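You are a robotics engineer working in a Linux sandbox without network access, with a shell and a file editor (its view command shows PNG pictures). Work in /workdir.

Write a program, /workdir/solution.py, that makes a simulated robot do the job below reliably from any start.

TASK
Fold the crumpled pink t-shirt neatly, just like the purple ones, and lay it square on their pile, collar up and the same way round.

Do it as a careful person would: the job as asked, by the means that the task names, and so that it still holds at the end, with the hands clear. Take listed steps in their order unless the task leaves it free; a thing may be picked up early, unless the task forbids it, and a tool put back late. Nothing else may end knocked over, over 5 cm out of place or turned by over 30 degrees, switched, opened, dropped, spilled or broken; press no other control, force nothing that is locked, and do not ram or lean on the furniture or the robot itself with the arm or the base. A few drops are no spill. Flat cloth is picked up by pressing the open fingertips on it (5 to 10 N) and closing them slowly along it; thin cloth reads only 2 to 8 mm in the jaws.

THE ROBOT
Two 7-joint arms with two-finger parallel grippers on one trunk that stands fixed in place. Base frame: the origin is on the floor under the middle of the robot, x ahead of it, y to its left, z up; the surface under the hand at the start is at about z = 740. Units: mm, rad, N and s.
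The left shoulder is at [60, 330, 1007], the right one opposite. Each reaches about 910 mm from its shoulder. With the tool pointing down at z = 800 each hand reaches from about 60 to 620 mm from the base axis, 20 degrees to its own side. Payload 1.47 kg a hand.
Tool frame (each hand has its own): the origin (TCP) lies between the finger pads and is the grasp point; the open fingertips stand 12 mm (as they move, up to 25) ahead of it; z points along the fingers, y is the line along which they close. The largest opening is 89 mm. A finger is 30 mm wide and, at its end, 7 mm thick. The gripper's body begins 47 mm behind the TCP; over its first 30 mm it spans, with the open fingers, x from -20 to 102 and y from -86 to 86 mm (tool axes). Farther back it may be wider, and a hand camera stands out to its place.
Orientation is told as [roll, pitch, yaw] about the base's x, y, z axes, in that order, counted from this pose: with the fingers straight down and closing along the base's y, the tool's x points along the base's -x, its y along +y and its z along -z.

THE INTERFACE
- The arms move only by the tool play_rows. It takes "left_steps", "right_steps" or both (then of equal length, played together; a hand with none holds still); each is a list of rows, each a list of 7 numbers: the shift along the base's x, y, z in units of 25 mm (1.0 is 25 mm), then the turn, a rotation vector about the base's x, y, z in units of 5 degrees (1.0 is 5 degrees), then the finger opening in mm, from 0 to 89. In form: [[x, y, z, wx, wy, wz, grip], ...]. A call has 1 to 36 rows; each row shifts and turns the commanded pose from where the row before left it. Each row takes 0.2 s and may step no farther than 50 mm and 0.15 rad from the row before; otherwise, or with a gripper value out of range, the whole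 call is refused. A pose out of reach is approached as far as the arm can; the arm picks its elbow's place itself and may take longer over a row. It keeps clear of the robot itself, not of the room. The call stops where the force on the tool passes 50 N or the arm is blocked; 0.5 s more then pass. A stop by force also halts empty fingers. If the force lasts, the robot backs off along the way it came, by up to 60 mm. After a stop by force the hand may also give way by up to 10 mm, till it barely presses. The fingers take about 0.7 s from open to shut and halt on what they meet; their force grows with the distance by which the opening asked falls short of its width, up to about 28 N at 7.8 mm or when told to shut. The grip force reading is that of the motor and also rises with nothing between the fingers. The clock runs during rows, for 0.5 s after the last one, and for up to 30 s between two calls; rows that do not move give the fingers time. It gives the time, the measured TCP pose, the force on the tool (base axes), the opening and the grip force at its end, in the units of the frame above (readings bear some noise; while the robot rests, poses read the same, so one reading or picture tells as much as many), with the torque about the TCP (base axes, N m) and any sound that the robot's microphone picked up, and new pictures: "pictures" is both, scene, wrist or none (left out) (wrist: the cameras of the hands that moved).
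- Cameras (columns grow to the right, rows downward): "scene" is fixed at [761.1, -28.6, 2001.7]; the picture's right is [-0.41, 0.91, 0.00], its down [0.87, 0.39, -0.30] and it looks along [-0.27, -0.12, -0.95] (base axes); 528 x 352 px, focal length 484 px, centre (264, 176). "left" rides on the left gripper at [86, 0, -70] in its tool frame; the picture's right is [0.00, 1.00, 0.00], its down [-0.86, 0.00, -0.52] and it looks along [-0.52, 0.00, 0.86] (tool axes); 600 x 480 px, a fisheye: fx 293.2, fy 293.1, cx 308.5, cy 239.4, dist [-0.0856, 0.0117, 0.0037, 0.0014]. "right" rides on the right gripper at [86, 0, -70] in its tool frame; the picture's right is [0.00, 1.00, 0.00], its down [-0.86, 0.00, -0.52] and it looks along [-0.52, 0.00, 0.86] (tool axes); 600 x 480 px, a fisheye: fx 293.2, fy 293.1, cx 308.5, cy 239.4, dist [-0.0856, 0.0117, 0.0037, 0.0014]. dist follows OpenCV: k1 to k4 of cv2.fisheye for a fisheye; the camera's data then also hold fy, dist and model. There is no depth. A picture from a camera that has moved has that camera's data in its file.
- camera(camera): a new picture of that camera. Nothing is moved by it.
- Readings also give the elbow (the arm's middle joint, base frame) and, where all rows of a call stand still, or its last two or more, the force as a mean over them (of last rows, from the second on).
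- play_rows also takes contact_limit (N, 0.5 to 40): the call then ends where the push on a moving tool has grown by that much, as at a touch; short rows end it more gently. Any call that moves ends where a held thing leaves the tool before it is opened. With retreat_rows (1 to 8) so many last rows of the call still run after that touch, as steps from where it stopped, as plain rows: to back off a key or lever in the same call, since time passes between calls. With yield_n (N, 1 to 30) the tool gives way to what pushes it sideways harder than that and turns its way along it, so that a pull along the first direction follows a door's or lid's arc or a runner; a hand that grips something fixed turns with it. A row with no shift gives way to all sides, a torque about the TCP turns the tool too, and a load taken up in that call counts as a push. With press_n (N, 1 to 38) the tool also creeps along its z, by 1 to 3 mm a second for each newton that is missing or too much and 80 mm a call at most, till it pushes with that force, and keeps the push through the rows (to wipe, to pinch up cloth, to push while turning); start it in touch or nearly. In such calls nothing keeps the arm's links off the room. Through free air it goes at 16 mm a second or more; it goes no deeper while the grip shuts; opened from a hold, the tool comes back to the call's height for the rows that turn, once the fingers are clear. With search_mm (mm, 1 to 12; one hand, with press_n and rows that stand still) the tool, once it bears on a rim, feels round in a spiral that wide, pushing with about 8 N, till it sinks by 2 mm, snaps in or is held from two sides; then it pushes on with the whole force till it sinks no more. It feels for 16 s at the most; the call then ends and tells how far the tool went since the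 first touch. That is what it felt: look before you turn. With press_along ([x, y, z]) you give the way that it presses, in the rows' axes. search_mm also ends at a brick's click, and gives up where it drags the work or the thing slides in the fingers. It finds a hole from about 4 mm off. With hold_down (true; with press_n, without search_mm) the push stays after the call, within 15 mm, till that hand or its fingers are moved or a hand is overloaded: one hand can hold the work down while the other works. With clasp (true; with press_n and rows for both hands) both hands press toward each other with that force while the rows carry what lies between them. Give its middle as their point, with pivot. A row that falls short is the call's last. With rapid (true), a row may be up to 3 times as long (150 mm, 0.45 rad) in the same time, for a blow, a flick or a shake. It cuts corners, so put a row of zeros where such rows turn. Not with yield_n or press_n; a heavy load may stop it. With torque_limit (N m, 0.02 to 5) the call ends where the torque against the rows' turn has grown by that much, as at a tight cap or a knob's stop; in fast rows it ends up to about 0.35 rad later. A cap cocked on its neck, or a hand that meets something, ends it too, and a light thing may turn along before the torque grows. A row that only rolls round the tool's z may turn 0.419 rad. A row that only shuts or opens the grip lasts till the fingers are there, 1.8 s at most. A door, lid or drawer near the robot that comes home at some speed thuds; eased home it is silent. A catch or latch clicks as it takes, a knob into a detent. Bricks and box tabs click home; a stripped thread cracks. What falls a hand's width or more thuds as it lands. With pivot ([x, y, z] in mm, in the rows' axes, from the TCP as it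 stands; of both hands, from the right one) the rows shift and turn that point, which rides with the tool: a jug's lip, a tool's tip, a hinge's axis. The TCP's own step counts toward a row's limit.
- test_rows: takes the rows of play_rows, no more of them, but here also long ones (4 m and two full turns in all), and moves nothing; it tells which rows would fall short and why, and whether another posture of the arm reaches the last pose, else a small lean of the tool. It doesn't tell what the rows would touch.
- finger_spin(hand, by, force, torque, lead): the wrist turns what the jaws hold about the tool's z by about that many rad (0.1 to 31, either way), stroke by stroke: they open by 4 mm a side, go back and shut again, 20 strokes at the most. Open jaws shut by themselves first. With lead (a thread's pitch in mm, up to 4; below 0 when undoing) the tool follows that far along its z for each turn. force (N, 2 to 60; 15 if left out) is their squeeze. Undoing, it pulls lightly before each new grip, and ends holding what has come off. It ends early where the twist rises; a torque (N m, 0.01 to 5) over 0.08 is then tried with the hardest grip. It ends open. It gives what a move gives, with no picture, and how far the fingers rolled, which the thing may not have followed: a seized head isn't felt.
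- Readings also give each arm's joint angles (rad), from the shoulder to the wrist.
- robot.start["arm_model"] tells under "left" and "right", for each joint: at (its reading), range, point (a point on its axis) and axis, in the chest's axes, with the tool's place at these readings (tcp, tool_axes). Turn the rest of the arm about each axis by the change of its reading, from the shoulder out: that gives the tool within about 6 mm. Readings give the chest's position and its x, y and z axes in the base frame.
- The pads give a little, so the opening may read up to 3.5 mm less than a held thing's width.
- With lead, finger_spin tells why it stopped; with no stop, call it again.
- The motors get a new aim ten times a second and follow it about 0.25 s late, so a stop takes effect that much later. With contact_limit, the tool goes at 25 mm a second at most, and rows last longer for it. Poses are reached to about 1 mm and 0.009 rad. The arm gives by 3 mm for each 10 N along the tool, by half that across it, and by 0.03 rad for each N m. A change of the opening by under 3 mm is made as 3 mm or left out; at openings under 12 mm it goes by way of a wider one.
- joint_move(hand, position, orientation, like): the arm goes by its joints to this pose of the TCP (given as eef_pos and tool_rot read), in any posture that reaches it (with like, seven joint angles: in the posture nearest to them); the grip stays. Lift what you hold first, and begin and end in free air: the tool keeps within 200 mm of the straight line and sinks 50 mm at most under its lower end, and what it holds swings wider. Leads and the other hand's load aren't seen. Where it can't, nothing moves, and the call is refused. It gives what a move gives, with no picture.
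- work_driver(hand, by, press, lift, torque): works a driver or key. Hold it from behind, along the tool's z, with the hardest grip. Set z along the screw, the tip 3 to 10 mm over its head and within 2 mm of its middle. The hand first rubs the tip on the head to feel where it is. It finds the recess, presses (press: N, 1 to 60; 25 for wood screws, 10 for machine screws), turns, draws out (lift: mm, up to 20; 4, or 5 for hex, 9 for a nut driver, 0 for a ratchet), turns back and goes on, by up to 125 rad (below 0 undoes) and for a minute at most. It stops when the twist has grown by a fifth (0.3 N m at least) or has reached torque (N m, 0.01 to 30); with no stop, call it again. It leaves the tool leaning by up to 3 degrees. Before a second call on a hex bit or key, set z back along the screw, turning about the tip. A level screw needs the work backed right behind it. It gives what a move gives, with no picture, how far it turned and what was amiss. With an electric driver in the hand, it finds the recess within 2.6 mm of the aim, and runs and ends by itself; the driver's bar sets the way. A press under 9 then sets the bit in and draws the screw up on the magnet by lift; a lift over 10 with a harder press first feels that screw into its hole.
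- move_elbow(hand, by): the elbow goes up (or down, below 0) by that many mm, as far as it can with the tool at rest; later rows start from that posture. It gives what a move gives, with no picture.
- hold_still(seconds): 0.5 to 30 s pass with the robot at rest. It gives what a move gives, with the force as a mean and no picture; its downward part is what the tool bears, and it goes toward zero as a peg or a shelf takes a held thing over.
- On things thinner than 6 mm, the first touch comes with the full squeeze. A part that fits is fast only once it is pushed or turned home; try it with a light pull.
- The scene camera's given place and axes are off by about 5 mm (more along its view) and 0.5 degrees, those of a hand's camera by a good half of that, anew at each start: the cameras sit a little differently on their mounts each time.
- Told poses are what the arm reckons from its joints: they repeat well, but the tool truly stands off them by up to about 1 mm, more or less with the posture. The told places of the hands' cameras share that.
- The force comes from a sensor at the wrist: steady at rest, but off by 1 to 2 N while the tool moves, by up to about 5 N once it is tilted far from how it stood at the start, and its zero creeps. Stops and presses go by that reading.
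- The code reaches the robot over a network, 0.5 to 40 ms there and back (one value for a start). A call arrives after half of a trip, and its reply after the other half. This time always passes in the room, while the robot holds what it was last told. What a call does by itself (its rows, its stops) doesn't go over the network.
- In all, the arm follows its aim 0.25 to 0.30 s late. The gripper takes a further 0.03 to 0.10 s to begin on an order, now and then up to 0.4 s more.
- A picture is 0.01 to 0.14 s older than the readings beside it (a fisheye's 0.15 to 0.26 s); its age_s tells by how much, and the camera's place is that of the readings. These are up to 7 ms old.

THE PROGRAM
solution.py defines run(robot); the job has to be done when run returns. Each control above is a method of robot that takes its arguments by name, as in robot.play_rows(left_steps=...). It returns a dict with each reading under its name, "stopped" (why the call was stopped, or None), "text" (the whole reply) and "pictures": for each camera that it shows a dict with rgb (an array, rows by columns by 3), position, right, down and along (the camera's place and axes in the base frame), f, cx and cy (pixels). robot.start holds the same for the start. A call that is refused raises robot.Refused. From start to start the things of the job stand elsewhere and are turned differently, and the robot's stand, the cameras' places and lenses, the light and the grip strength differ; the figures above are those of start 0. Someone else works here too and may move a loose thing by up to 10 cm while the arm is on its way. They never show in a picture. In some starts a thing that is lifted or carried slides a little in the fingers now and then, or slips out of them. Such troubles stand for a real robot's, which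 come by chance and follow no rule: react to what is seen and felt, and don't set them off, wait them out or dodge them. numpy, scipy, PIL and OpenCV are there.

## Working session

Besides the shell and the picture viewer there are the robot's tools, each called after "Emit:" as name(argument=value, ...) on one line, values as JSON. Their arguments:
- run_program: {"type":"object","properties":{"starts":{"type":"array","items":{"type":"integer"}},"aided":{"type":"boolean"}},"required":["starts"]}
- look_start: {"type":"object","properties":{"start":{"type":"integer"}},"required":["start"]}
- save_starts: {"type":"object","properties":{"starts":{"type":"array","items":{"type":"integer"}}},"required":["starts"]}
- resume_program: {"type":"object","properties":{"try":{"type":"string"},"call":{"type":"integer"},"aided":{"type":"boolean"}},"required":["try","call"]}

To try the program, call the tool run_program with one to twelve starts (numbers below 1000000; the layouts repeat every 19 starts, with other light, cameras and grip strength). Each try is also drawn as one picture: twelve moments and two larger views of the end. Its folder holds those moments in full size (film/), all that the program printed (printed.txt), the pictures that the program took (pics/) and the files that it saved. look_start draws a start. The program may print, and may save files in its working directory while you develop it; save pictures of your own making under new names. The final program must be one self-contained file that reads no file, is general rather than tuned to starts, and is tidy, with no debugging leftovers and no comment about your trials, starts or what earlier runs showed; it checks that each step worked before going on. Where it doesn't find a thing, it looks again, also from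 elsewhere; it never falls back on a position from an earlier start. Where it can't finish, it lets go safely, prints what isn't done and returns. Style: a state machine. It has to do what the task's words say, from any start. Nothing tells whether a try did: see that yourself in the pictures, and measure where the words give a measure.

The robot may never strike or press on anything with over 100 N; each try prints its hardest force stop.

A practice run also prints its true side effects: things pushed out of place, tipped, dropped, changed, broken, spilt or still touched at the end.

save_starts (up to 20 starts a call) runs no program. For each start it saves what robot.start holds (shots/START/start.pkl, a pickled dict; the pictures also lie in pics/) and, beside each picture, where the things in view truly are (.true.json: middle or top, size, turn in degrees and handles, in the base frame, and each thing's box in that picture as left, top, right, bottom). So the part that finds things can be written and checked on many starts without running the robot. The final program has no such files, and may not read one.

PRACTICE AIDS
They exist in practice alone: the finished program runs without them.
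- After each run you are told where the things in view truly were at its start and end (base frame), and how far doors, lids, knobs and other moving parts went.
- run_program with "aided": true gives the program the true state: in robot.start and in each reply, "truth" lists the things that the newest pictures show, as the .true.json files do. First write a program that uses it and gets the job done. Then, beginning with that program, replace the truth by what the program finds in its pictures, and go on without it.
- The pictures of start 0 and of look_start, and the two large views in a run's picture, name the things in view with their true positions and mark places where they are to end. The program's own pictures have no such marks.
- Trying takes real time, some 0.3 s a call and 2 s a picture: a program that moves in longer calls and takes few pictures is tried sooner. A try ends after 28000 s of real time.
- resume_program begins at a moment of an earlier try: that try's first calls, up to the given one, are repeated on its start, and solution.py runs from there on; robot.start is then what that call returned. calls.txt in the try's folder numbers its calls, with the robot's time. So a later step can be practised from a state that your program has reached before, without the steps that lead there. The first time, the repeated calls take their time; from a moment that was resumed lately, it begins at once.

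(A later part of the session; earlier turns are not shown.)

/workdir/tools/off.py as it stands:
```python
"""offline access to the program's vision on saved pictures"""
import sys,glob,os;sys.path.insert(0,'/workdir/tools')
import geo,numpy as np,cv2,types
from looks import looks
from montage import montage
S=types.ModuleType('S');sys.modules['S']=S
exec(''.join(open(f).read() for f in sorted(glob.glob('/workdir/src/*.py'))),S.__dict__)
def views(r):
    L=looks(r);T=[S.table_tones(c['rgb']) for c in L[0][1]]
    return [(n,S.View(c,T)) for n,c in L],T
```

```bash
cd /workdir; cat src/e_job.py
```

```text
# ---------------------------------------------------------------- the job

PACKAGE_TOP = PILE_TOP + 16
SIDE_CREASES = {"hem": 80, "sleeve": 92, "rest": 82}  # from the middle line; the sides give a little later
SIDE_SLANTS = {"hem": 10, "sleeve": 14, "rest": 0}    # how far toward the collar each part is folded
SHOULDER_CREASE = np.array([402.0, 102.0])
CREASE_SHIFT = np.array([0.0, 5.0])  # toward the side that is folded first, which creeps inward
HEM_ON_PILE = 160.0  # from the pile's near side
HEM_BITE = dict(inset=15, opening=42, thickness=2.2)  # it has to catch the folded sides too
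CORNER_TURN = 32.0  # of the fingers' line from the strip's length, at its corners
CORNER_REACH = 838.0  # from the shoulder; farther out the hand would lean its camera onto the table
PRESS_REACH = 885.0  # the farthest x at which the right hand presses on the pile
PUSH_LEAN = 19.0
LEFT_HAND_PUSHES_TO = -262.0  # the y of the pile
MOST_STEPS, MOST_SPREADS, MOST_LAYS, MOST_PUSHES = 220, 13, 5, 6
FOLD_ARC = ((0.22, 0.3), (0.58, 0.55), (0.85, 0.33))  # shares of a fold's travel: along, up


@dataclass
class Hold:
    """A pair of places on the shirt's rim by which two hands can spread it."""
    point: np.ndarray    # the one at +v; the other is its mirror image
    outward: np.ndarray


BY_SLEEVES = Hold(np.array([367.0, 165.0]), unit([0.85, 0.53]))
BY_SHOULDERS = Hold(np.array([394.0, 120.0]), unit([0.9, 0.43]))
BY_HEM = Hold(HEM, unit([-1, 1]))


class Job:
    """The state machine: each state does one step and returns the next state."""

    def __init__(self, robot):
        self.arms = Arms(robot)
        self.edge = None           # the x of the table's near edge
        self.collar_x = 330.0      # the work place: where the collar lies while the shirt is folded
        self.centre_y = 0.0
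        self.pile = None           # where it stands now
        self.home = None           # where it belongs
        self.dock = None           # where the shirt is laid on it
        self.under_package = None  # the pile, in the axes of the package on it
        self.view = self.shirt = self.shape = None
        self.face_up = self.pile_drawn = self.laid = self.neat = False
        self.lays = self.pushes = 0
        self.spreads = []          # the holds used since the shirt last hung by a corner
        self.released = []         # where the hands last left the shirt

    def run(self):
        state = self.get_ready
        for _ in range(MOST_STEPS):
            try:
                state = state()
            except (Trouble, self.arms.robot.Refused) as trouble:
                print("Trouble:", trouble)
                state = self.let_go
            except Hopeless as reason:
                print("Trouble:", reason)
                break
            if state is None:
                return
        self.give_up()

    # ------------------------------------------------------------ looking

    def station(self, hand, aside=140, ahead=165):
        return np.array([self.collar_x + ahead, self.centre_y + SIDE[hand] * aside, 1220])

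    def untwist(self):
        """Straighten wound-up arms, well stretched out: drawn in, they would swing the elbow out."""
        places = {hand: np.array([610, self.centre_y + 250 * side, 1020]) for hand, side in SIDE.items()}
        for hand in HANDS:
            if self.arms.twisted(hand):
                self.arms.move({other: [step(places[other], 180, (0, 0))] for other in HANDS})
                self.arms.straighten(hand, places[hand])

    def park(self, hand):
        self.untwist()
        self.arms.move({hand: [step(self.station(hand, 310, 150), 180, (0, 0))]})

    def search(self, colour, z):
        """Look for a thing over the work place with both hands, then from elsewhere."""
        self.untwist()
        for ahead, shift, lean in ((165, 0, 12), (260, 0, 35), (200, 220, 20), (220, -100, 20)):
            self.view = self.arms.view(
                {hand: self.station(hand, ahead=ahead) + (0, shift, 0) for hand in HANDS}, lean)
            patch = self.view.patch(colour, z)
            if patch is not None:
                return patch
        raise Hopeless(f"no {colour} t-shirt is in sight")

    def look_at(self, hand, point, colour, z):
        """The silhouette of a thing, seen by one hand from above where it should be."""
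        back, lean = (np.interp(point[0], (650, 850), ends) for ends in ((65, 110), (14, 30)))
        height = np.interp(point[0], (650, 850), (1190, 1100))
        self.view = self.arms.view({hand: (np.clip(point[0] - back, 420, 760), point[1], height)}, lean)
        patch = self.view.patch(colour, z)
        return self.search(colour, z) if patch is None else patch

    def find_edge(self):
        for ahead in (110, 60, 180):
            edge = self.arms.view({hand: self.station(hand, ahead=ahead) for hand in HANDS}).table_edge()
            if edge < 450:
                return edge
        raise Hopeless("the table's edge is not in sight")

    def get_ready(self):
        """Find the table's edge and the pile, and choose where to work."""
        arms = self.arms
        arms.move({"left": [step((480, 200, 1150), 180, (0, 0))]})
        arms.straighten("right", np.array([520.0, -150.0, 1100.0]))
        self.edge = self.find_edge()
        view = arms.view({hand: self.station(hand, ahead=260) for hand in HANDS}, 35)
        self.pile = (view.patch("purple", PILE_TOP - 10) or self.search("purple", PILE_TOP - 10)).box()
        self.shirt = view.patch("pink", TABLE + 15) or self.search("pink", TABLE + 15)
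        self.collar_x = max(self.edge + 30, 300)
        beside_hem = self.pile_near() < self.collar_x + 460
        leftmost = np.interp(self.collar_x, (300, 345), (90, 70))  # the right hand has to reach the hem
        self.centre_y = np.clip(self.pile.centre[1] + (285 if beside_hem else 235), 0, leftmost)
        return self.hang_up

    def pile_near(self):
        return self.pile.place(-self.pile.length / 2)[0]

    # ------------------------------------------------------------ unfolding

    def survey(self):
        """Look at the shirt and choose how to get it flatter."""
        self.shirt = self.search("pink", TABLE + 5)
        self.shape = shape = fit_shape(self.shirt, bool(self.spreads))
        self.face_up = self.view.shows_print(self.shirt, TABLE + 5)
        if not shape.flat and shape.misfit > 8:
            self.shape = None
            return self.hang_up
        in_place = (shape.collar_near(6) and -30 < shape.x - self.collar_x - 220 < 16
                    and -30 < shape.y - self.centre_y < 20)
        leeway = max(len(self.spreads) - 3, 0)
        smooth = (shape.body_misfit < 11 + 1.3 * leeway and shape.hem_misfit < 25 + 2 * leeway
                  and shape.sleeve_misfit < 28 + 7 * leeway)
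        if shape.flat and not self.face_up and in_place and smooth:
            return self.fold_right_side
        return self.spread if len(self.spreads) < MOST_SPREADS and self.choose_hold() else self.hang_up

    def left_hand_side(self):
        """The side (sign of v) that the left hand must hold to lay the shirt face down."""
        return 1 if self.face_up == (self.shape.beyond(FLOWER) < 0) else -1

    def choose_hold(self):
        """A hold that lies open and does not cross the hands, with the left hand's side, or None.

        The two ends take turns, since each frees what the other has pleated or tucked in.
        Where no flower shows, it may be hidden, so the hands may also take the other sides.
        """
        shape = self.shape

        def shows(own, tolerance):
            return all(abs(self.shirt.distance(shape.place(own * (1, v)))[0]) < tolerance for v in (1, -1))

        def uncovered(own):
            return all(shape.alone(own * (1, v)) or abs(shape.beyond(own * (1, v))) < 25 for v in (1, -1))

        collar_near = shape.collar_near(90) and (shape.flat or shows(NECK, 20) and uncovered(NECK))
        holds = [hold for hold, free in (
            (BY_SLEEVES, collar_near and shape.flat and shows(BY_SLEEVES.point, 12)),
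            (BY_SHOULDERS, collar_near and shows(BY_SHOULDERS.point, 20)),
            (BY_HEM, shows(HEM, 110 if shape.flat else 28) and uncovered(HEM))) if free]
        if self.spreads and self.spreads[-1] is not BY_HEM:
            holds.reverse()
        wanted = self.left_hand_side()
        for side in (wanted,) if self.face_up else (wanted, -wanted):
            for hold in holds:
                span = shape.place(hold.point * (1, side)) - shape.place(hold.point * (1, -side))
                if np.linalg.norm(span) > 190 and abs(wrap(bearing(span) - 90)) < 75:
                    return hold, side
        return None

    def hang_up(self):
        """Hang the shirt up by a corner and lay it down lengthwise, still holding on."""
        arms = self.arms
        self.spreads = []
        arms.move({"left": [step((430, 500, 1150), 180, (0, 0))]})
        x, y = self.shirt.centre
        self.shirt = shirt = self.look_at("right", (x, np.clip(y, -310, 150)), "pink", TABLE + 15)
        wanted = [] if self.shape is None else [
            self.shape.place(corner * (1, -self.left_hand_side())) for corner in (SLEEVE, HEM)]

        def unfitness(point):
            """Best is a sharp corner on the open side, or one that belongs in the right hand."""
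            far = np.linalg.norm(point - SHOULDER_AT["right"]) > 800
            tried = any(np.linalg.norm(point - place) < 90 for place in self.released)
            right = any(np.linalg.norm(point - place) < 30 for place in wanted)
            return len(shirt.around(point)) - 0.8 * point[1] + 2000 * far + 200 * tried - 800 * right

        self.pinch_tip("right", shirt, min(shirt.outline[::2], key=unfitness))
        top = np.array([self.edge + 200, 240, 1245])
        end = np.array([self.edge + 200, -290, TABLE + 35])
        yaw = wrist_yaw("right", 90, [(top, 0), (end, 0)])
        lift = at(arms.place("right"), 1050)
        arms.carry({"right": [step(lift, lean=reach_lean("right", lift)),
                              step(top, yaw, reach_lean("right", top))]}, rest=3)
        way = [top + (end - top) * (1, aside, down)
               for aside, down in ((0.3, 0.36), (0.6, 0.7), (0.9, 1), (1, 1))]
        arms.carry({"right": [step(place, lean=reach_lean("right", place)) for place in way]})
        return self.stretch

    def pinch_tip(self, hand, shirt, tip, level=TABLE + 4):
        outward = shirt.outward(tip)
        yaw = wrist_yaw(hand, bearing(outward), [(tip, 0)])
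        self.arms.pinch({hand: Pinch(tip, outward, yaw, level_lean(hand, tip, yaw),
                                     inset=9, band=20, level=level)})

    def stretch(self):
        """Take the corner that hung lowest too, and lay the shirt down taut between the two."""
        arms = self.arms
        shirt = arms.view({"left": (self.edge + 170, 150, 1150)}).patch("pink", TABLE + 10)
        if shirt is None:
            raise Trouble("the shirt does not lie where it was laid")
        self.pinch_tip("left", shirt, shirt.farthest(arms.place("right")[:2]))
        turns = {hand: 180 - arms.pose(hand)[3] for hand in HANDS}
        self.hang_and_lay(np.array([min(700, self.pile_near() - 70), 40]), -1, 305, turns, clearance=60)
        return self.survey

    def spread(self):
        """Lift the shirt by both shoulders or by the hem, and lay it out collar near."""
        shape, (hold, side) = self.shape, self.choose_hold()
        if hold is BY_HEM:
            end_x, trail, drop, twist = self.collar_x + 440, -1, NECK[0], 0
        else:
            end_x, trail, drop, twist = self.collar_x + 437 - hold.point[0], 1, hold.point[0], 35
        end = np.array([end_x, self.centre_y])
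        span = shape.place(hold.point * (1, side)) - shape.place(hold.point * (1, -side))
        pinches, turns = {}, {}
        for hand in HANDS:
            mirror = np.array([1, side * SIDE[hand]])
            own, along_rim = hold.point * mirror, turned(hold.outward, 90) * mirror
            point = self.shirt.nearest(shape.place(own))
            outward = self.shirt.outward(point)
            laid = 180 + bearing(turned(hold.outward, 90) * (1, -SIDE[hand]))
            at_crease = abs(shape.beyond(own)) < 25
            turns[hand] = wrap(90 - bearing(span) if at_crease else laid - shape.way(own, along_rim))
            goal = end + (0, SIDE[hand] * hold.point[1])
            uses = [(point, 0), (goal, turns[hand]),
                    (goal + (350 * trail, 0), turns[hand] - SIDE[hand] * twist)]
            yaw = wrist_yaw(hand, bearing(outward), uses)
            pinches[hand] = Pinch(point, outward, yaw, level_lean(hand, point, yaw),
                                  inset=10 if hold is BY_HEM else 7)
        self.spreads.append(hold)
        self.arms.pinch(pinches)
        self.hang_and_lay(end, trail, drop, turns, twist)
        return self.survey

    def hang_and_lay(self, end, trail, drop, turns, twist=0, clearance=30):
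        """Lift the shirt by both hands, pull it taut and lay it down flat.

        The hands end astride `end`, each turned by its entry in `turns`; the `drop` of cloth
        that hung from them then lies beyond them (`trail` 1) or on their near side (-1). On
        the way down they are twisted outward, so that the sleeves land on top of the body.
        """
        arms = self.arms
        start = arms.middle()
        swing = wrap(90 - bearing(arms.span()))
        yaws = {hand: arms.pose(hand)[3] for hand in HANDS}

        def paths(stations, slack=0):
            """Waypoints from (middle, height, share of the turns, share of the twist)."""
            half = np.linalg.norm(arms.span()) / 2 - slack
            ways = {hand: [] for hand in HANDS}
            for middle, z, turning, twisting in stations:
                for hand, side in SIDE.items():
                    place = at(middle + side * half * heading(90 - swing * (1 - turning)), z)
                    yaw = yaws[hand] + turning * turns[hand] - side * twist * twisting
                    ways[hand].append(step(place, yaw, reach_lean(hand, place)))
            return ways

        top, high, low = end + ((drop + 15) * trail, 0), TABLE + drop + clearance, TABLE + 32
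        top[0] = max(top[0], 340)  # nearer hands would swing the elbows out
        rest = np.array([np.clip(top[0], 450, 560), end[1]])
        rise = [(start + (rest - start) * share, TABLE + 70 + (high - TABLE - 70) * share, share, share)
                for share in (0, 0.25, 0.5, 0.75, 1)]
        arms.carry(paths(rise, slack=5), rest=2)
        arms.tighten()
        arms.carry(paths([(top, high, 1, 1)]), pace=40, rest=2)
        descent = ((0.11, 0.11, 1), (0.36, 0.38, 1), (0.63, 0.68, 1), (0.9, 0.96, 0), (1, 1, 0))
        arms.carry(paths([(top + (end - top) * far, high + (low - high) * down, 1, twisting)
                          for far, down, twisting in descent]), pace=40)
        self.released = [arms.place(hand)[:2] for hand in HANDS]
< truncated lines 287-329 >
...ond * outward + SIDE_SLANTS[part] * heading(shape.angle)
            if part == "sleeve":  # the shoulder's seam has to fold at its crease, whichever point is held
                goal = crease + unit(goal - crease) * np.linalg.norm(held - crease)
            self.fold_over(hand, goal, above)
            self.shirt = self.look_at(hand, middle, "pink", TABLE + 10)

    def fold_right_side(self):
        self.park("left")
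        self.fold_side("right")
        return self.fold_left_side

    def fold_left_side(self):
        self.park("right")
        self.fold_side("left")
        return self.turn_hem_back

    def pinch_corners(self, box, end, slant, **bite):
        """Take the strip's two corners at its far (`end` 1) or near (-1) end.

        The corners are the points that lie farthest out at `slant` to the strip's length.
        The hands lean apart, with their cameras on the outside.
        """
        outline, pinches, above = self.shirt.outline, {}, {}
        for hand, side in SIDE.items():
            corner = outline[np.argmax(outline @ turned(heading(slant) * (end, side), box.angle))]
            point = corner - 7 * side * heading(box.angle + 90)
            if np.linalg.norm(point - SHOULDER_AT[hand]) > CORNER_REACH:
                raise Trouble("a corner lies out of reach")
            yaw = 180 + box.angle + side * (90 + end * CORNER_TURN)
            lean = heading(yaw) * np.clip(np.linalg.norm(level_lean(hand, point, yaw)), 16, 35)
            pinches[hand] = Pinch(point, turned(heading(CORNER_TURN) * (end, side), box.angle), yaw, lean,
                                  force=8, level=TABLE + 6, band=5, **bite)
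            above[hand] = [step((np.clip(point[0], 450, 630), box.centre[1] + 180 * side, 1020), yaw, (0, 0))]
        self.arms.move(above)
        self.arms.pinch(pinches)

    def flip_corners(self, box, level, stations):
        """Carry the corners along a box and let go; stations are (along, above level, outward turn)."""
        arms = self.arms
        half = np.linalg.norm(arms.span()) / 2 + 2
        paths = {hand: [] for hand in HANDS}
        for along, height, turn in stations:
            for hand, side in SIDE.items():
                place = at(box.place(along, side * half), level + height)
                paths[hand].append(step(place, 180 + box.angle + side * (90 + turn), lean_apart(hand, place)))
        arms.carry(paths, pace=32)
        arms.release(HANDS, opening=28)

    def turn_hem_back(self):
        """Fold the hem back beyond the collar, which frees its place for the pile."""
        strip = self.shirt.box()
        if strip.length < 400 or strip.width > FOLDED[1] + 22:
            raise Trouble("the sides are not folded neatly")
        self.pinch_corners(strip, 1, 40, **HEM_BITE)
        start = strip.own(self.arms.middle())[0]
        end = max(-strip.length / 2 - 12, self.edge + 32 - strip.centre[0])
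        arc = ((0.05, 85, 28), (0.22, 175, 15), (0.52, 230, 0), (0.84, 160, -15), (1, 45, -22))
        self.flip_corners(strip, TABLE, [(start + (end - start) * share, *rest) for share, *rest in arc])
        self.shirt = self.search("pink", TABLE + 15)
        box = self.shirt.box()
        if not (200 < box.length < 290 and box.width < FOLDED[1] + 40):
            raise Trouble("the hem does not lie over the collar")
        along, across = strip.own(self.shirt.outline).T
        at_fold = across[along > along.max() - 70]
        self.dock = replace(self.pile, angle=strip.angle, centre=strip.place(
            along.max() + 22 + self.pile.length / 2, (at_fold.min() + at_fold.max()) / 2))
        return self.draw_pile

    # ------------------------------------------------------------ stacking

    def slide(self, goal):
        """Press on the pile's top with open fingers and slide it to a place, or toward it.

        Far out the hand only reaches its near half, by which it must go straight. It follows
        a turn of the hand only while it slides, so a short way takes a detour.
        """
        arms, pile, z = self.arms, self.pile, PILE_TOP + 30
        far = max(pile, goal, key=lambda box: box.centre[0])
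        if far.centre[0] > PRESS_REACH + 20 and abs(goal.centre[1] - pile.centre[1]) > 30:
            goal = replace(far, centre=far.place(PRESS_REACH - 5 - far.centre[0]))
        spot = min(0, PRESS_REACH - max(pile.centre[0], goal.centre[0]))
        start = pile.place(spot)
        way = goal.place(spot) - start
        way = 1.02 * way + 3 * unit(way)  # the pile lags a little behind the hand
        detour = np.clip(5 * abs(goal.angle - pile.angle) - np.linalg.norm(way) / 2, 0, 70)
        via = way / 2 + (detour * np.sign(800 - start[0]), 0)

        def pressing(shift, share, **rest):
            distance = np.linalg.norm(start + shift - SHOULDER_AT["right"])
            return step(at(start + shift, z), 180 + pile.angle + share * (goal.angle - pile.angle),
                        (np.interp(distance, (680, 830), (35, 55)), 0), 80, **rest)

        arms.move({"right": [pressing(0, 0) + np.r_[shift, np.zeros(5)]
                             for shift in ((-40, 0, 110), (0, 0, 35))] + [pressing(0, 0, rows=3)]})
        arms.move({"right": [step(rows=6), pressing(via / 15, 0, rows=2),
                             pressing(via / 2, 0.1, rows=min(6, np.linalg.norm(via) / 10)),
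                             pressing(via, 0.5, rows=2), pressing(way, 1, rows=4)]},
                  pace=16, press_n=9, press_along=[0, 0, -1])
        arms.move({"right": [arms.shifted("right", 80 * UP, rows=3)]})
        self.pile = goal

    def bring_pile(self, goal, tolerance):
        """Slide the bare pile until it is seen at a place; less will do with every slide."""
        for slides in range(7):
            self.park("left")
            self.pile = self.look_at("right", self.pile.centre, "purple", PILE_TOP - 6).box()
            self.home = self.home or self.pile
            along, across = abs(goal.own(self.pile.centre))
            if max(along / 2, across, 2.5 * abs(goal.angle - self.pile.angle)) < tolerance + 1.5 * slides:
                return
            self.slide(goal)
        raise Trouble("the pile does not come along")

    def draw_pile(self):
        """Bring the pile right behind the folded shirt, where both hands reach it."""
        self.pile_drawn = True
        self.bring_pile(self.dock, 4)
        return self.lay_hem_on_pile

    def near_side(self):
        """The pile's box, shifted so that its origin is the middle of the pile's near side."""
        return replace(self.pile, centre=self.pile.place(-self.pile.length / 2))

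    def lay_hem_on_pile(self):
        """Unfold the hem again, now onto the pile."""
        self.shirt = self.search("pink", TABLE + 10)
        pile = self.view.patch("purple", PILE_TOP - 6)
        if pile is None or np.linalg.norm(pile.box().centre - self.pile.centre) > 25:
            return self.draw_pile
        side = self.near_side()
        self.pinch_corners(side, -1, 30, **HEM_BITE)
        start = side.own(self.arms.middle())[0]
        self.flip_corners(side, PILE_TOP, [(start + 25, 20, -28), (-130, 100, -15), (-20, 125, 0),
                                           (90, 90, 15), (HEM_ON_PILE - 12, 38, 22)])
        return self.fold_collar_over

    def fold_collar_over(self):
        """Take the shoulders and fold the collar half over onto the hem half."""
        side = self.near_side()
        self.shirt = self.search("pink", TABLE + 6)
        along, across = side.own((self.view.patch("pink", PILE_TOP + 8) or self.shirt).outline).T
        hem, edges = along[(along > 100) & (abs(across) < 55)], across[(along > 30) & (along < 130)]
        if not len(hem) or not len(edges):
            raise Trouble("the hem does not lie on the pile")
        over_hem = replace(side, centre=side.place(0, np.clip((edges.min() + edges.max()) / 2 + 2, -10, 10)))
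        self.pinch_corners(side, -1, 58, inset=10, opening=30)
        end = np.clip(369 - np.median(hem), 191, 218)
        self.flip_corners(over_hem, PILE_TOP, [(-170, 50, -25), (-118, 152, -10), (-10, 197, 0),
                                               (95, 162, 10), (end - 28, 88, 22), (end, 48, 22)])
        return self.check_stack

    def look_at_package(self):
        """Look at the shirt and tell how far it is from a neat package that covers the pile."""
        self.park("left")
        self.shirt = self.look_at("right", self.pile.centre, "pink", PACKAGE_TOP)
        if self.view.patch("purple", PILE_TOP) or not self.view.shows_print(self.shirt, PACKAGE_TOP):
            return np.inf
        return misshape(self.shirt)

    def check_stack(self):
        """See that the package is neat and lies square on the pile; less will do with every lay."""
        flaw = self.look_at_package()
        own = self.pile.own(self.shirt.outline)
        overhang = abs(np.array([own.max(0), -own.min(0)]) - FOLDED / 2).max()
        package = self.shirt.box()
        self.under_package = replace(self.pile, centre=package.own(self.pile.centre),
                                     angle=self.pile.angle - package.angle)
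        self.lays, self.pushes = self.lays + 1, 0
        self.neat = max(flaw, overhang) < min(20 + self.lays, 24)
        self.laid = self.neat or self.lays == MOST_LAYS
        return self.return_pile if self.laid else self.take_off

    def take_off(self):
        """Put the shirt aside and the pile back, to begin afresh."""
        arms = self.arms
        self.laid = self.neat = False
        self.home = self.home or self.pile
        aside = np.array([self.edge + 150, self.home.centre[1]])
        for _ in range(3):
            shirt = self.search("pink", TABLE + 10)
            if shirt.outline[:, 0].max() < self.edge + 330 and shirt.centre[1] < self.centre_y - 150:
                self.bring_pile(self.home, 12)
                self.pile_drawn = False
                return self.survey
            self.park("left")
            tip = shirt.outline[np.argmin(shirt.outline[:, 0])]
            on_pile = self.pile.distance(tip) < 40
            if on_pile:
                shirt = self.view.patch("pink", PACKAGE_TOP) or shirt
                tip = shirt.outline[np.argmin(shirt.outline[:, 0])]
            self.pinch_tip("right", shirt, tip, PACKAGE_TOP - 10 if on_pile else TABLE + 4)
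            arms.carry({"right": [step(at(arms.place("right"), 1000)),
                                  step(at(aside + (60, 100), 1280), 180, (5, 0)), step(at(aside, 1250)),
                                  step(at(aside, TABLE + 100), lean=(0, 0))]})
            arms.release(["right"], opening=50)
        raise Trouble("the shirt does not come off the pile")

    def push(self, hand, facing, goal):
        """Push the pile to a place with two open fingers, which face along `facing`.

        They lean away from the package and keep in touch with the table: higher up they would
        wedge themselves onto the lowest shirt.
        """
        def behind(box, gap, z):
            depth = FOLDED[1] if facing else FOLDED[0]
            point = box.centre - (depth / 2 + 20 + gap) * heading(box.angle + facing)
            return at(point, z), 180 + box.angle - facing, PUSH_LEAN * heading(box.angle + facing)

        arms = self.arms
        place, yaw, lean = behind(self.pile, 28, TABLE + 30)
        clear = at(-40 * heading(self.pile.angle + facing), 110)
        arms.move({hand: [step(place + clear + 80 * UP, yaw, lean / 2, 70), step(place + clear, lean=lean),
                          step(place + clear / 4), step(place, rows=2)]})
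        arms.move({hand: [step(rows=6)]}, press_n=4, press_along=[0, 0, -1])
        z = arms.place(hand)[2]
        arms.move({hand: [step(*behind(self.pile, -10, z)), step(*behind(goal, 0, z))]},
                  pace=10, press_n=4, press_along=[0, 0, -1], contact_limit=20)
        arms.move({hand: [arms.shifted(hand, clear * (0.5, 0.5, 0.2)), arms.shifted(hand, clear * 1.2)]})
        self.pile = goal

    def return_pile(self):
        """Push the pile, with the shirt on it, toward its place: sideways first, then away."""
        x, y = self.pile.centre
        aside = max(self.home.centre[1] + 5, LEFT_HAND_PUSHES_TO)
        self.pushes += 1
        if self.pushes <= MOST_PUSHES and y - aside > 35 and x < 740:
            self.park("right")
            self.push("left", -90, replace(self.home, centre=np.array([x, aside])))
        elif self.pushes <= MOST_PUSHES and self.home.centre[0] - x > 20:
            self.untwist()
            self.push("right", 0, self.home)
        else:
            return self.finish if self.pile_at_home() or self.lays == MOST_LAYS else self.take_off
        return self.follow_pile

    def pile_at_home(self):
        shift, turn = self.pile.centre - self.home.centre, self.pile.angle - self.home.angle
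        return np.linalg.norm(shift) < 38 and abs(turn) < 20

    def follow_pile(self):
        """Find the pile by the package that covers it, and see that this is still neat."""
        flaw = self.look_at_package()
        package, under = self.shirt.box(), self.under_package
        self.pile = replace(under, centre=package.place(*under.centre), angle=package.angle + under.angle)
        self.neat = self.neat and flaw < 28
        return self.return_pile if self.neat or self.lays == MOST_LAYS else self.take_off

    # ------------------------------------------------------------ ending and recovering

    def finish(self):
        self.park("right")
        self.report()

    def report(self):
        if not self.neat:
            print("Not done: the pink shirt does not lie neatly folded on the pile.")
        if self.home and not self.pile_at_home():
            print("Not done: the pile is not back in its place.")

    def give_up(self):
        """Let go, leave the pile in its place if that can be done, and tell what is left."""
        try:
            self.open_hands()
            if self.home and self.pile_drawn and not self.laid:
                self.bring_pile(self.home, 16)
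        except (Trouble, Hopeless, self.arms.robot.Refused) as trouble:
            print("Trouble:", trouble)
        self.report()

    def open_hands(self):
        arms = self.arms
        holding = [hand for hand in HANDS if arms.holds(hand)]
        if holding:
            arms.move({hand: [step(at(arms.place(hand), min(arms.place(hand)[2], 900)))] for hand in holding})
        arms.move({hand: [step(grip=50, rows=3), step(at(arms.place(hand), max(arms.place(hand)[2], 1000)))]
                   for hand in HANDS})

    def let_go(self):
        """Put down what the hands hold, and go on from how things now lie."""
        self.open_hands()
        self.released = []
        if self.shirt is None:
            return self.get_ready
        if self.laid:
            return self.follow_pile
        return self.take_off if self.pile_drawn else self.survey


def run(robot):
    Job(robot).run()
```

```bash
cd /workdir; cat src/a_head.py src/b_vision.py; cat src/c_model.py
```

```text
"""Fold the crumpled pink t-shirt and lay it on the pile of purple ones.

The shirt is hung up by one corner, stretched between that and the lowest one, and spread
by the shoulders and the hem in turn until it lies flat, face down. Its sides are folded in.
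The pile stands beyond the left arm's reach, so it is drawn near; the hem half is laid on it,
the collar half is folded over on top, and the pile is pushed back to where it stood.
A package that is not neat is taken off again and folded afresh.

Lengths are in mm and angles in degrees, in the robot's base frame.
"""
import re
from dataclasses import dataclass, replace

import cv2
import numpy as np
from scipy.ndimage import map_coordinates
from scipy.optimize import least_squares
from scipy.spatial.transform import Rotation

HANDS = ("left", "right")
SIDE = {"left": 1, "right": -1}
TABLE = 740.0
PILE_TOP = TABLE + 62
UP = np.array([0.0, 0.0, 1.0])


class Trouble(Exception):
    """A step did not work out."""


class Hopeless(Exception):
    """The job cannot be finished."""


def unit(vector):
    vector = np.asarray(vector, float)
    return vector / (np.linalg.norm(vector) + 1e-12)


def heading(angle):
    return np.array([np.cos(np.radians(angle)), np.sin(np.radians(angle))])


def bearing(vector):
    return float(np.degrees(np.arctan2(vector[1], vector[0])))


def wrap(angle):
    return (angle + 180) % 360 - 180


def turned(points, angle):
    cos, sin = heading(angle)
    return np.asarray(points, float) @ np.array([[cos, sin], [-sin, cos]])


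def at(point, z):
    return np.array([point[0], point[1], z], float)


# ---------------------------------------------------------------- seeing

CELL = 2.0
FAR, LEFT = 1200.0, 700.0
GRID_Y, GRID_X = np.meshgrid(np.arange(LEFT, -LEFT, -CELL), np.arange(FAR, 100, -CELL))
FINGER_ROW = 288  # a hand camera sees its own fingers from this row down


def project(camera, points):
    """Pixels at which a hand camera (a fisheye) sees points of the base frame."""
    offset = points - np.asarray(camera["position"], float)
    x, y, z = (offset @ np.asarray(camera[axis]) for axis in ("right", "down", "along"))
    radius = np.hypot(x, y) + 1e-9
    angle = np.arctan2(radius, z)
    bent = angle * (1 + sum(k * angle ** (2 * i + 2) for i, k in enumerate(camera["dist"])))
    return (camera["cx"] + camera["f"] * bent * x / radius,
            camera["cy"] + camera["fy"] * bent * y / radius)


def tones(rgb):
    """A picture's redness, blueness and brightness."""
    image = cv2.GaussianBlur(rgb.astype(np.float32), (0, 0), 0.8) + 2
    return np.log(image[..., 0] / image[..., 1]), np.log(image[..., 2] / image[..., 1]), image.mean(2)


def table_tones(rgb):
    """The tones of the table top in a picture that shows much of it."""
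    red, blue, light = tones(rgb)
    table = ((light > np.percentile(light, 55)) & (rgb.max(2) < 250)
             & (abs(red) < 0.2) & (blue > -0.3) & (blue < 0.1))
    return [np.median(tone[table]) for tone in (red, blue, light)]


def colour_classes(rgb, table):
    """Label a picture's pixels by their colour relative to the table top's."""
    red, blue, light = tones(rgb)
    red, blue, light = red - table[0], blue - table[1], light / table[2]
    red_around, light_around = (cv2.medianBlur(np.clip(150 * tone, 0, 255).astype(np.uint8), 21) / 150
                                for tone in (red, light))
    seen = light > 0.1
    seen[FINGER_ROW:] = False
    red_clipped = (rgb[..., 0] > 246) & (rgb[..., 1:].max(2) < 244)
    return {"seen": seen,
            "pink": seen & ((red > 0.19) & (blue > 0.03) & (blue < 0.9 * red) | red_clipped & (blue > 0.09)),
            "purple": seen & (blue > 0.22) & (red > 0.03) & (blue > 1.3 * red),
            "pale": seen & (red < 0.7 * red_around) & (light > 1.05 * light_around),
            "table": seen & (abs(red) < 0.12) & (abs(blue) < 0.12) & (light > 0.4)}


def cells(points):
    """Grid rows and columns of points on the table."""
    points = np.asarray(points, float)
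    return (FAR - points[..., 0]) / CELL, (LEFT - points[..., 1]) / CELL


def signed_distance(mask):
    """Distance to a mask's border, below zero inside it."""
    inside = cv2.distanceTransform(mask.astype(np.uint8), cv2.DIST_L2, cv2.DIST_MASK_PRECISE)
    outside = cv2.distanceTransform((~mask).astype(np.uint8), cv2.DIST_L2, cv2.DIST_MASK_PRECISE)
    return CELL * np.where(mask, 0.5 - inside, outside - 0.5)


@dataclass
class Box:
    """A rectangle on the table; its length points away from the robot, its width to the left."""
    centre: np.ndarray
    angle: float
    length: float
    width: float

    def place(self, along, across=0):
        return self.centre + turned((along, across), self.angle)

    def own(self, points):
        return turned(points - self.centre, -self.angle)

    def distance(self, points):
        return (abs(self.own(points)) - (self.length / 2, self.width / 2)).max(-1)


class Patch:
    """The silhouette of one thing, seen from above."""

    def __init__(self, contour):
        self.mask = cv2.drawContours(np.zeros(GRID_X.shape, np.uint8), [contour], -1, 1, -1) > 0
        self.points = np.c_[GRID_X[self.mask], GRID_Y[self.mask]]
        self.outline = np.array([FAR, LEFT]) - CELL * contour[:, 0, ::-1]
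        self.centre = self.points.mean(0)
        self.area = len(self.points) * CELL ** 2
        self.field = signed_distance(self.mask)

    def distance(self, points):
        return map_coordinates(self.field, cells(np.atleast_2d(points)), order=1, mode="nearest")

    def nearest(self, point):
        return self.outline[np.argmin(np.linalg.norm(self.outline - point, axis=1))]

    def farthest(self, point):
        return self.outline[np.argmax(np.linalg.norm(self.outline - point, axis=1))]

    def around(self, point):
        return self.points[np.linalg.norm(self.points - point, axis=1) < 40]

    def outward(self, point):
        """The way out of the silhouette at a point of its outline."""
        return unit(point - self.around(point).mean(0))

    def box(self):
        """The smallest rectangle around the silhouette."""
        angle = min(np.arange(-44, 44.1, 0.5), key=lambda a: np.ptp(turned(self.outline, -a), axis=0).prod())
        own = turned(self.outline, -angle)
        return Box(turned((own.min(0) + own.max(0)) / 2, angle), angle, *(np.ptp(own, axis=0) + CELL))


class View:
    """The pictures of one look, mapped onto level planes."""

    def __init__(self, cameras, tables):
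        self.cameras = [(camera, colour_classes(camera["rgb"], table))
                        for camera, table in zip(cameras, tables)]

    def share(self, colour, z):
        """For each grid cell, the share of the cameras that see this colour there."""
        plane = np.dstack([GRID_X, GRID_Y, np.full_like(GRID_X, z)])
        votes = voters = 0
        for camera, classes in self.cameras:
            u, v = (pixels.astype(np.float32) for pixels in project(camera, plane))
            votes += cv2.remap(classes[colour].astype(np.float32), u, v, cv2.INTER_LINEAR)
            voters += cv2.remap(classes["seen"].astype(np.float32), u, v, cv2.INTER_LINEAR)
        return cv2.GaussianBlur(votes / np.maximum(voters, 1), (0, 0), 1.2)

    def patch(self, colour, z):
        """The largest silhouette of a colour, or None."""
        mask = (self.share(colour, z) > 0.5).astype(np.uint8)
        contours = cv2.findContours(mask, cv2.RETR_EXTERNAL, cv2.CHAIN_APPROX_NONE)[0]
        largest = max(contours, key=cv2.contourArea, default=None)
        if largest is None or cv2.contourArea(largest) * CELL ** 2 < 5000:
            return None
        return Patch(largest)

    def border(self, point, outward, band, z):
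        """The outermost cloth within a narrow band through a point of the shirt's rim."""
        pink = self.share("pink", z) > 0.5
        offsets = np.c_[GRID_X[pink], GRID_Y[pink]] - point
        along, aside = offsets @ outward, offsets @ heading(bearing(outward) + 90)
        near = (abs(along) < 45) & (abs(aside) < band)
        if near.sum() < 10 or along[near].max() > 40:
            raise Trouble("the shirt's rim is not where it was")
        return point + offsets[near & (along > along[near].max() - 3)].mean(0) + 2 * outward

    def shows_print(self, patch, z):
        """Whether some of the flower's pale petals show within a silhouette."""
        return self.share("pale", z)[patch.field < -14].sum() * CELL ** 2 > 120

    def table_edge(self):
        """The x of the table's near edge."""
        band = (GRID_Y[0] > -50) & (GRID_Y[0] < 300)
        on_table = self.share("table", TABLE)[:, band].mean(1) > 0.5
        return float(GRID_X[on_table, 0].min(initial=FAR))


# ---------------------------------------------------------------- the shirt's shape

# The flat shirt in its own axes: u from the hem to the collar, v across.
HEM = np.array([0.0, 155.0])
ARMPIT = np.array([248.0, 157.0])
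SLEEVE = np.array([313.0, 244.0])
SHOULDER = np.array([385.0, 138.0])
NECK = np.array([427.0, 51.0])
FLOWER = np.array([270.0, 0.0])
MIDDLE = np.array([215.0, 0.0])
MIRROR = np.array([1.0, -1.0])
HALF = np.array([HEM, ARMPIT, (237, 186), SLEEVE, SHOULDER, NECK, (418, 25)])
PATTERN = np.vstack([HALF, HALF[::-1] * MIRROR])
PATTERN_OFFSET = np.array([400.0, 0.0])
NO_CREASE = 400
FOLDED = np.array([228.0, 188.0])  # the length and width of the shirts on the pile


def pattern_patch():
    rows, columns = cells(PATTERN + PATTERN_OFFSET)
    corners = np.round(np.c_[columns, rows]).astype(np.int32)
    mask = cv2.fillPoly(np.zeros(GRID_X.shape, np.uint8), [corners], 1)
    return Patch(cv2.findContours(mask, cv2.RETR_EXTERNAL, cv2.CHAIN_APPROX_NONE)[0][0])


FLAT = pattern_patch()
FLAT_OUTLINE = FLAT.outline[::8] - PATTERN_OFFSET


def spaced(outline, count):
    return outline[np.linspace(0, len(outline), count, endpoint=False).astype(int)]


@dataclass
class Shape:
    """The shirt lying flat but for one straight crease."""
    x: float
    y: float
    angle: float          # the way from the hem to the collar
    crease_angle: float   # the crease's normal, in the shirt's axes
    crease_offset: float  # its distance from the shirt's middle; what lies beyond is folded back
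    misfit: float = np.inf       # the mean distance from the silhouette that was seen,
    hem_misfit: float = np.inf   # and the largest ones along the hem, the body and the sleeves
    body_misfit: float = np.inf
    sleeve_misfit: float = np.inf

    def own(self, points):
        return turned(points - (self.x, self.y), -self.angle) + MIDDLE

    @property
    def flat(self):
        return self.crease_offset > NO_CREASE - 100

    def collar_near(self, tolerance):
        """Whether the collar points toward the robot."""
        return abs(wrap(self.way(NECK * (1, 0), (1, 0)) - 180)) < tolerance

    def beyond(self, own):
        return (own - MIDDLE) @ heading(self.crease_angle) - self.crease_offset

    def across(self, own):
        """The mirror image of points in the crease."""
        return own - 2 * self.beyond(own)[..., None] * heading(self.crease_angle)

    def place(self, own):
        """Where points of the shirt lie on the table."""
        own = np.asarray(own, float)
        own = np.where((self.beyond(own) > 0)[..., None], self.across(own), own)
        return turned(own - MIDDLE, self.angle) + (self.x, self.y)

    def distance(self, points):
        """Signed distance of points on the table from the shape's silhouette."""
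        own = self.own(points)
        layers = FLAT.distance(np.vstack([own, self.across(own)]) + PATTERN_OFFSET)
        return np.maximum(self.beyond(own), layers.reshape(2, -1).min(0))

    def errors(self, patch, outline):
        overhang = np.maximum(patch.distance(self.place(FLAT_OUTLINE)), 0)
        return np.r_[self.distance(outline), overhang]

    def alone(self, own):
        """Whether the other side of the crease stays clear of this point of the shirt."""
        return FLAT.distance(self.across(own) + PATTERN_OFFSET)[0] > 18

    def way(self, own, direction):
        """The bearing on the table of a direction at a point of the shirt."""
        return bearing(self.place(own + direction) - self.place(own))


def refined(start, patch, outline):
    result = least_squares(lambda values: Shape(*values).errors(patch, outline), start,
                           loss="cauchy", f_scale=6, max_nfev=25)
    shape, errors = Shape(*result.x), abs(result.fun)
    u, v = np.vstack([shape.own(outline), FLAT_OUTLINE]).T
    hem, sleeves = u < 50, (u > 215) & (abs(v) > 130)
    return replace(shape, misfit=np.minimum(errors, 30).mean(), hem_misfit=errors[hem].max(),
                   body_misfit=errors[~hem & ~sleeves].max(), sleeve_misfit=errors[sleeves].max())


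def fit_shape(patch, spread):
    """The Shape that explains a silhouette best, without a crease if that will do.

    A shirt that has just been `spread` has pleats rather than a crease, so there less will do.
    """
    outline = spaced(patch.outline, 110)
    inner = FLAT.points[::37] - PATTERN_OFFSET

    def best(creases, tries):
        guesses = []
        for crease in creases:
            shape = Shape(0, 0, 0, *crease)
            covered = FLAT.distance(shape.across(inner) + PATTERN_OFFSET) < 0
            centre = shape.place(inner[~(covered & (shape.beyond(inner) > 0))]).mean(0)
            for angle in range(0, 360, 12):
                start = (*(patch.centre - turned(centre, angle)), angle, *crease)
                guesses.append((np.mean(abs(Shape(*start).distance(outline[::3]))), start))
        shapes = [refined(start, patch, outline) for _, start in sorted(guesses)[:tries]]
        return min(shapes, key=lambda shape: shape.misfit)

    flat = best([(0, NO_CREASE)], 4)
    if max(flat.hem_misfit, flat.body_misfit) < 40 or spread and flat.misfit < 18 and flat.collar_near(25):
        return flat
    return best([(angle, offset) for angle in range(0, 360, 15) for offset in range(10, 200, 30)], 30)


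def misshape(package):
    """The most by which a folded shirt's size, collar tips, sides or corners are off."""
    box = package.box()
    along, across = box.own(package.outline).T
    tips = [across[np.argmax(np.where(side * across > 0, along, 0))] - side * NECK[1] for side in (1, -1)]
    body = (along > 18 - box.length / 2) & (along < 55)
    sides = across[body & (across > 0)], across[body & (across < 0)], along[(along < 0) & (abs(across) < 70)]
    crooked = max(np.ptp(side) if len(side) else np.inf for side in sides)
    gaps = 0.9 - package.area / (box.length * box.width)
    return max(*abs(FOLDED - (box.length, box.width)), *np.abs(tips), 1.4 * crooked, 300 * gaps)
```

```bash
cd /workdir; cat /tmp/mis.py; echo ------; cat tools/lays.py; echo ------; cat tools/final.py; ls -la /tmp/packs.pkl tools; cat build.sh
```

```text
import sys;sys.path.insert(0,'/workdir/tools')
from off import *
from fold import shots
import pickle
P=[]
for run in sorted(glob.glob('/workdir/runs/03[689]_start*')):
    sh=shots(run);T={}
    for f in sh[0][2]: T['left' if 'left' in f else 'right']=S.table_tones(geo.load_pic(f)['rgb'])
    def V(F): return S.View([geo.load_pic(f) for f in F],[T['left' if 'left' in f else 'right'] for f in F])
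    first=True
    for i in range(1,len(sh)):
        st,k,F=sh[i]
        if st=='check_stack' or st=='draw_pile' and first and run.endswith(('59','80')) and sh[i+1][0]!='draw_pile':
            z=S.PACKAGE_TOP if st=='check_stack' else S.PILE_TOP-6
            q=V(F).patch('pink' if st=='check_stack' else 'purple',z);x,y=q.box().centre
            P.append((run[-11:].replace('_start','s')+f' {k}',q.outline,q.area,geo.topview(geo.load_pic(F[-1]),z=z,xr=(x-140,x+140),yr=(y-125,y+125),res=1.35)[:206,:184]))
pickle.dump(P,open('/tmp/packs.pkl','wb'))
------
"""lays.py RUN starts : every look at a package on the pile in clean runs"""
import sys;sys.path.insert(0,'/workdir/tools')
from final import *
ims=[];lab=[]
for s in sys.argv[2].split(','):
    run=f'/workdir/runs/{sys.argv[1]}_start{s}';F=pics(run);T=S.table_tones(geo.load_pic(F[1])['rgb']);pile=None
    for f in F:
        if os.path.exists(f.replace('_right','_left')): continue
        c=geo.load_pic(f)
        if c['position'][2]<1100: continue
        v=S.View([c],[T]);p=v.patch('pink',S.PACKAGE_TOP);q=v.patch('purple',S.PILE_TOP-6)
        if q is not None and q.area>25000: pile=q.box();continue
        if p is None or p.area>60000: continue
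        b=p.box();x,y=b.centre;along,across=b.own(p.outline).T
        tips=[across[np.argmax(np.where(k*across>0,along,0))]-51*k for k in(1,-1)]
        own=pile.own(p.outline);n=os.path.basename(f).split('_')[0]
        print(s,n,np.round(b.centre),f'{b.length:.0f}x{b.width:.0f} turn {b.angle} tips {np.round(tips)} fill {p.area/b.length/b.width:.2f} mis {S.misshape(p):.0f} print {v.shows_print(p,S.PACKAGE_TOP)} purple {q is not None}',
              'over',np.round(np.array([own.max(0),-own.min(0)])-S.FOLDED/2).tolist() if np.linalg.norm(b.centre-pile.centre)<60 else '')
        ims.append(geo.topview(c,z=S.PACKAGE_TOP,xr=(x-155,x+155),yr=(y-140,y+140),res=0.9)[:342,:310]);lab.append(f'{s} {n} {S.misshape(p):.0f}')
montage(ims,'/workdir/view/m.png',min(6,len(ims)),1,lab)
------
"""final.py RUN starts : the last look at the stack of each clean run, with measures"""
import sys;sys.path.insert(0,'/workdir/tools')
from off import *
HOME={16:(841,-293),15:(841,-243),3:(841,-193),5:(841,-193),13:(841,-193),18:(891,-243),4:(891,-193),9:(891,-193),14:(941,-243),11:(941,-143),17:(941,-143),
      **{k:(891,-143) for k in(0,1,6,7,8)},**{k:(941,-193) for k in(2,10,12)}}
def pics(run): return sorted((f for f in glob.glob(run+'/pics/*_right.png')),key=lambda f:int(os.path.basename(f).split('_')[0]))
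if __name__=='__main__':
    ims=[];lab=[];raw=[]
    for s in sys.argv[2].split(','):
        run=f'/workdir/runs/{sys.argv[1]}_start{s}';F=pics(run)
        T=S.table_tones(geo.load_pic(F[1])['rgb']);c=geo.load_pic(F[-1]);v=S.View([c],[T]);p=v.patch('pink',S.PACKAGE_TOP)
        b=p.box();x,y=b.centre;along,across=b.own(p.outline).T
        tips=[across[np.argmax(np.where(k*across>0,along,0))] for k in(1,-1)]
        body=(along>18-b.length/2)&(along<70)
        out=max(k.max()-np.median(k) for k in(across[body&(across>0)],-across[body&(across<0)],-along[(along<0)&(abs(across)<70)]))
        m=(v.share('purple',S.PILE_TOP)>0.5).sum()*4
        print(f'{s}: {os.path.basename(F[-1])} size {b.length:.0f}x{b.width:.0f} turn {b.angle:.1f} off home {np.round(b.centre-HOME[int(s)%19])} collar {np.mean(tips):.0f} sticks out {out:.0f} fill {p.area/b.length/b.width:.2f} purple {m} mis {S.misshape(p):.0f}',
              '| printed:',open(run+'/printed.txt').read().strip()[:110] if os.path.exists(run+'/printed.txt') else '')
        ims.append(geo.topview(c,z=S.PACKAGE_TOP,xr=(x-155,x+155),yr=(y-140,y+140),res=0.9)[:342,:310]);lab.append(s)
    montage(ims,'/workdir/view/m.png',min(6,len(ims)),1,lab)
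-rw-r--r-- 1 agent agent 5868153 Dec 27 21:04 /tmp/packs.pkl

tools:
total 120
drwxr-xr-x  2 agent agent 4096 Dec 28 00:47 .
drwxr-xr-x 10 agent agent 4096 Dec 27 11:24 ..
-rwxr-xr-x  1 agent agent  439 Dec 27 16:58 brief.sh
-rw-r--r--  1 agent agent  804 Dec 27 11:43 close.py
-rw-r--r--  1 agent agent 1808 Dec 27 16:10 decide.py
-rw-r--r--  1 agent agent  518 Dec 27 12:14 elbow.py
-rw-r--r--  1 agent agent  742 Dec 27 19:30 elbow2.py
-rw-r--r--  1 agent agent 1730 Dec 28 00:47 final.py
-rw-r--r--  1 agent agent  782 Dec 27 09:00 fitik.py
-rw-r--r--  1 agent agent 2172 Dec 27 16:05 fold.py
-rw-r--r--  1 agent agent 2228 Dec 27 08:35 geo.py
-rw-r--r--  1 agent agent 1611 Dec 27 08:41 kin.py
-rw-r--r--  1 agent agent  521 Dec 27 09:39 last.py
-rw-r--r--  1 agent agent 1441 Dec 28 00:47 lays.py
-rw-r--r--  1 agent agent 1518 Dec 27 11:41 looks.py
-rw-r--r--  1 agent agent 5290 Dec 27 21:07 mock.py
-rw-r--r--  1 agent agent  835 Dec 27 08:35 montage.py
-rw-r--r--  1 agent agent  453 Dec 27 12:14 off.py
-rw-r--r--  1 agent agent 1230 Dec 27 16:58 pack.py
-rw-r--r--  1 agent agent  991 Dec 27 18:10 packs.py
-rw-r--r--  1 agent agent  297 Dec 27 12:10 pics.py
-rwxr-xr-x  1 agent agent  366 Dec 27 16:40 ret.sh
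-rw-r--r--  1 agent agent  840 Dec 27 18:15 sides.py
-rw-r--r--  1 agent agent 1175 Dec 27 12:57 stages.py
-rw-r--r--  1 agent agent 1742 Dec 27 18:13 strip.py
-rw-r--r--  1 agent agent 1628 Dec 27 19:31 strip2.py
-rw-r--r--  1 agent agent 1325 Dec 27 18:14 surveys.py
-rw-r--r--  1 agent agent  307 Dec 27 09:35 tv.py
-rw-r--r--  1 agent agent  745 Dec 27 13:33 xfer.py
#!/bin/bash
# build.sh            -> clean solution.py
# build.sh dev [file] -> with the logging wrapper (and extra settings)
cd /workdir
cat src/*.py > solution.py
if [ "$1" = dev ]; then cat dev/wrap.py >> solution.py; [ -n "$2" ] && cat "$2" >> solution.py; fi
python -c "import ast;ast.parse(open('solution.py').read())"
```

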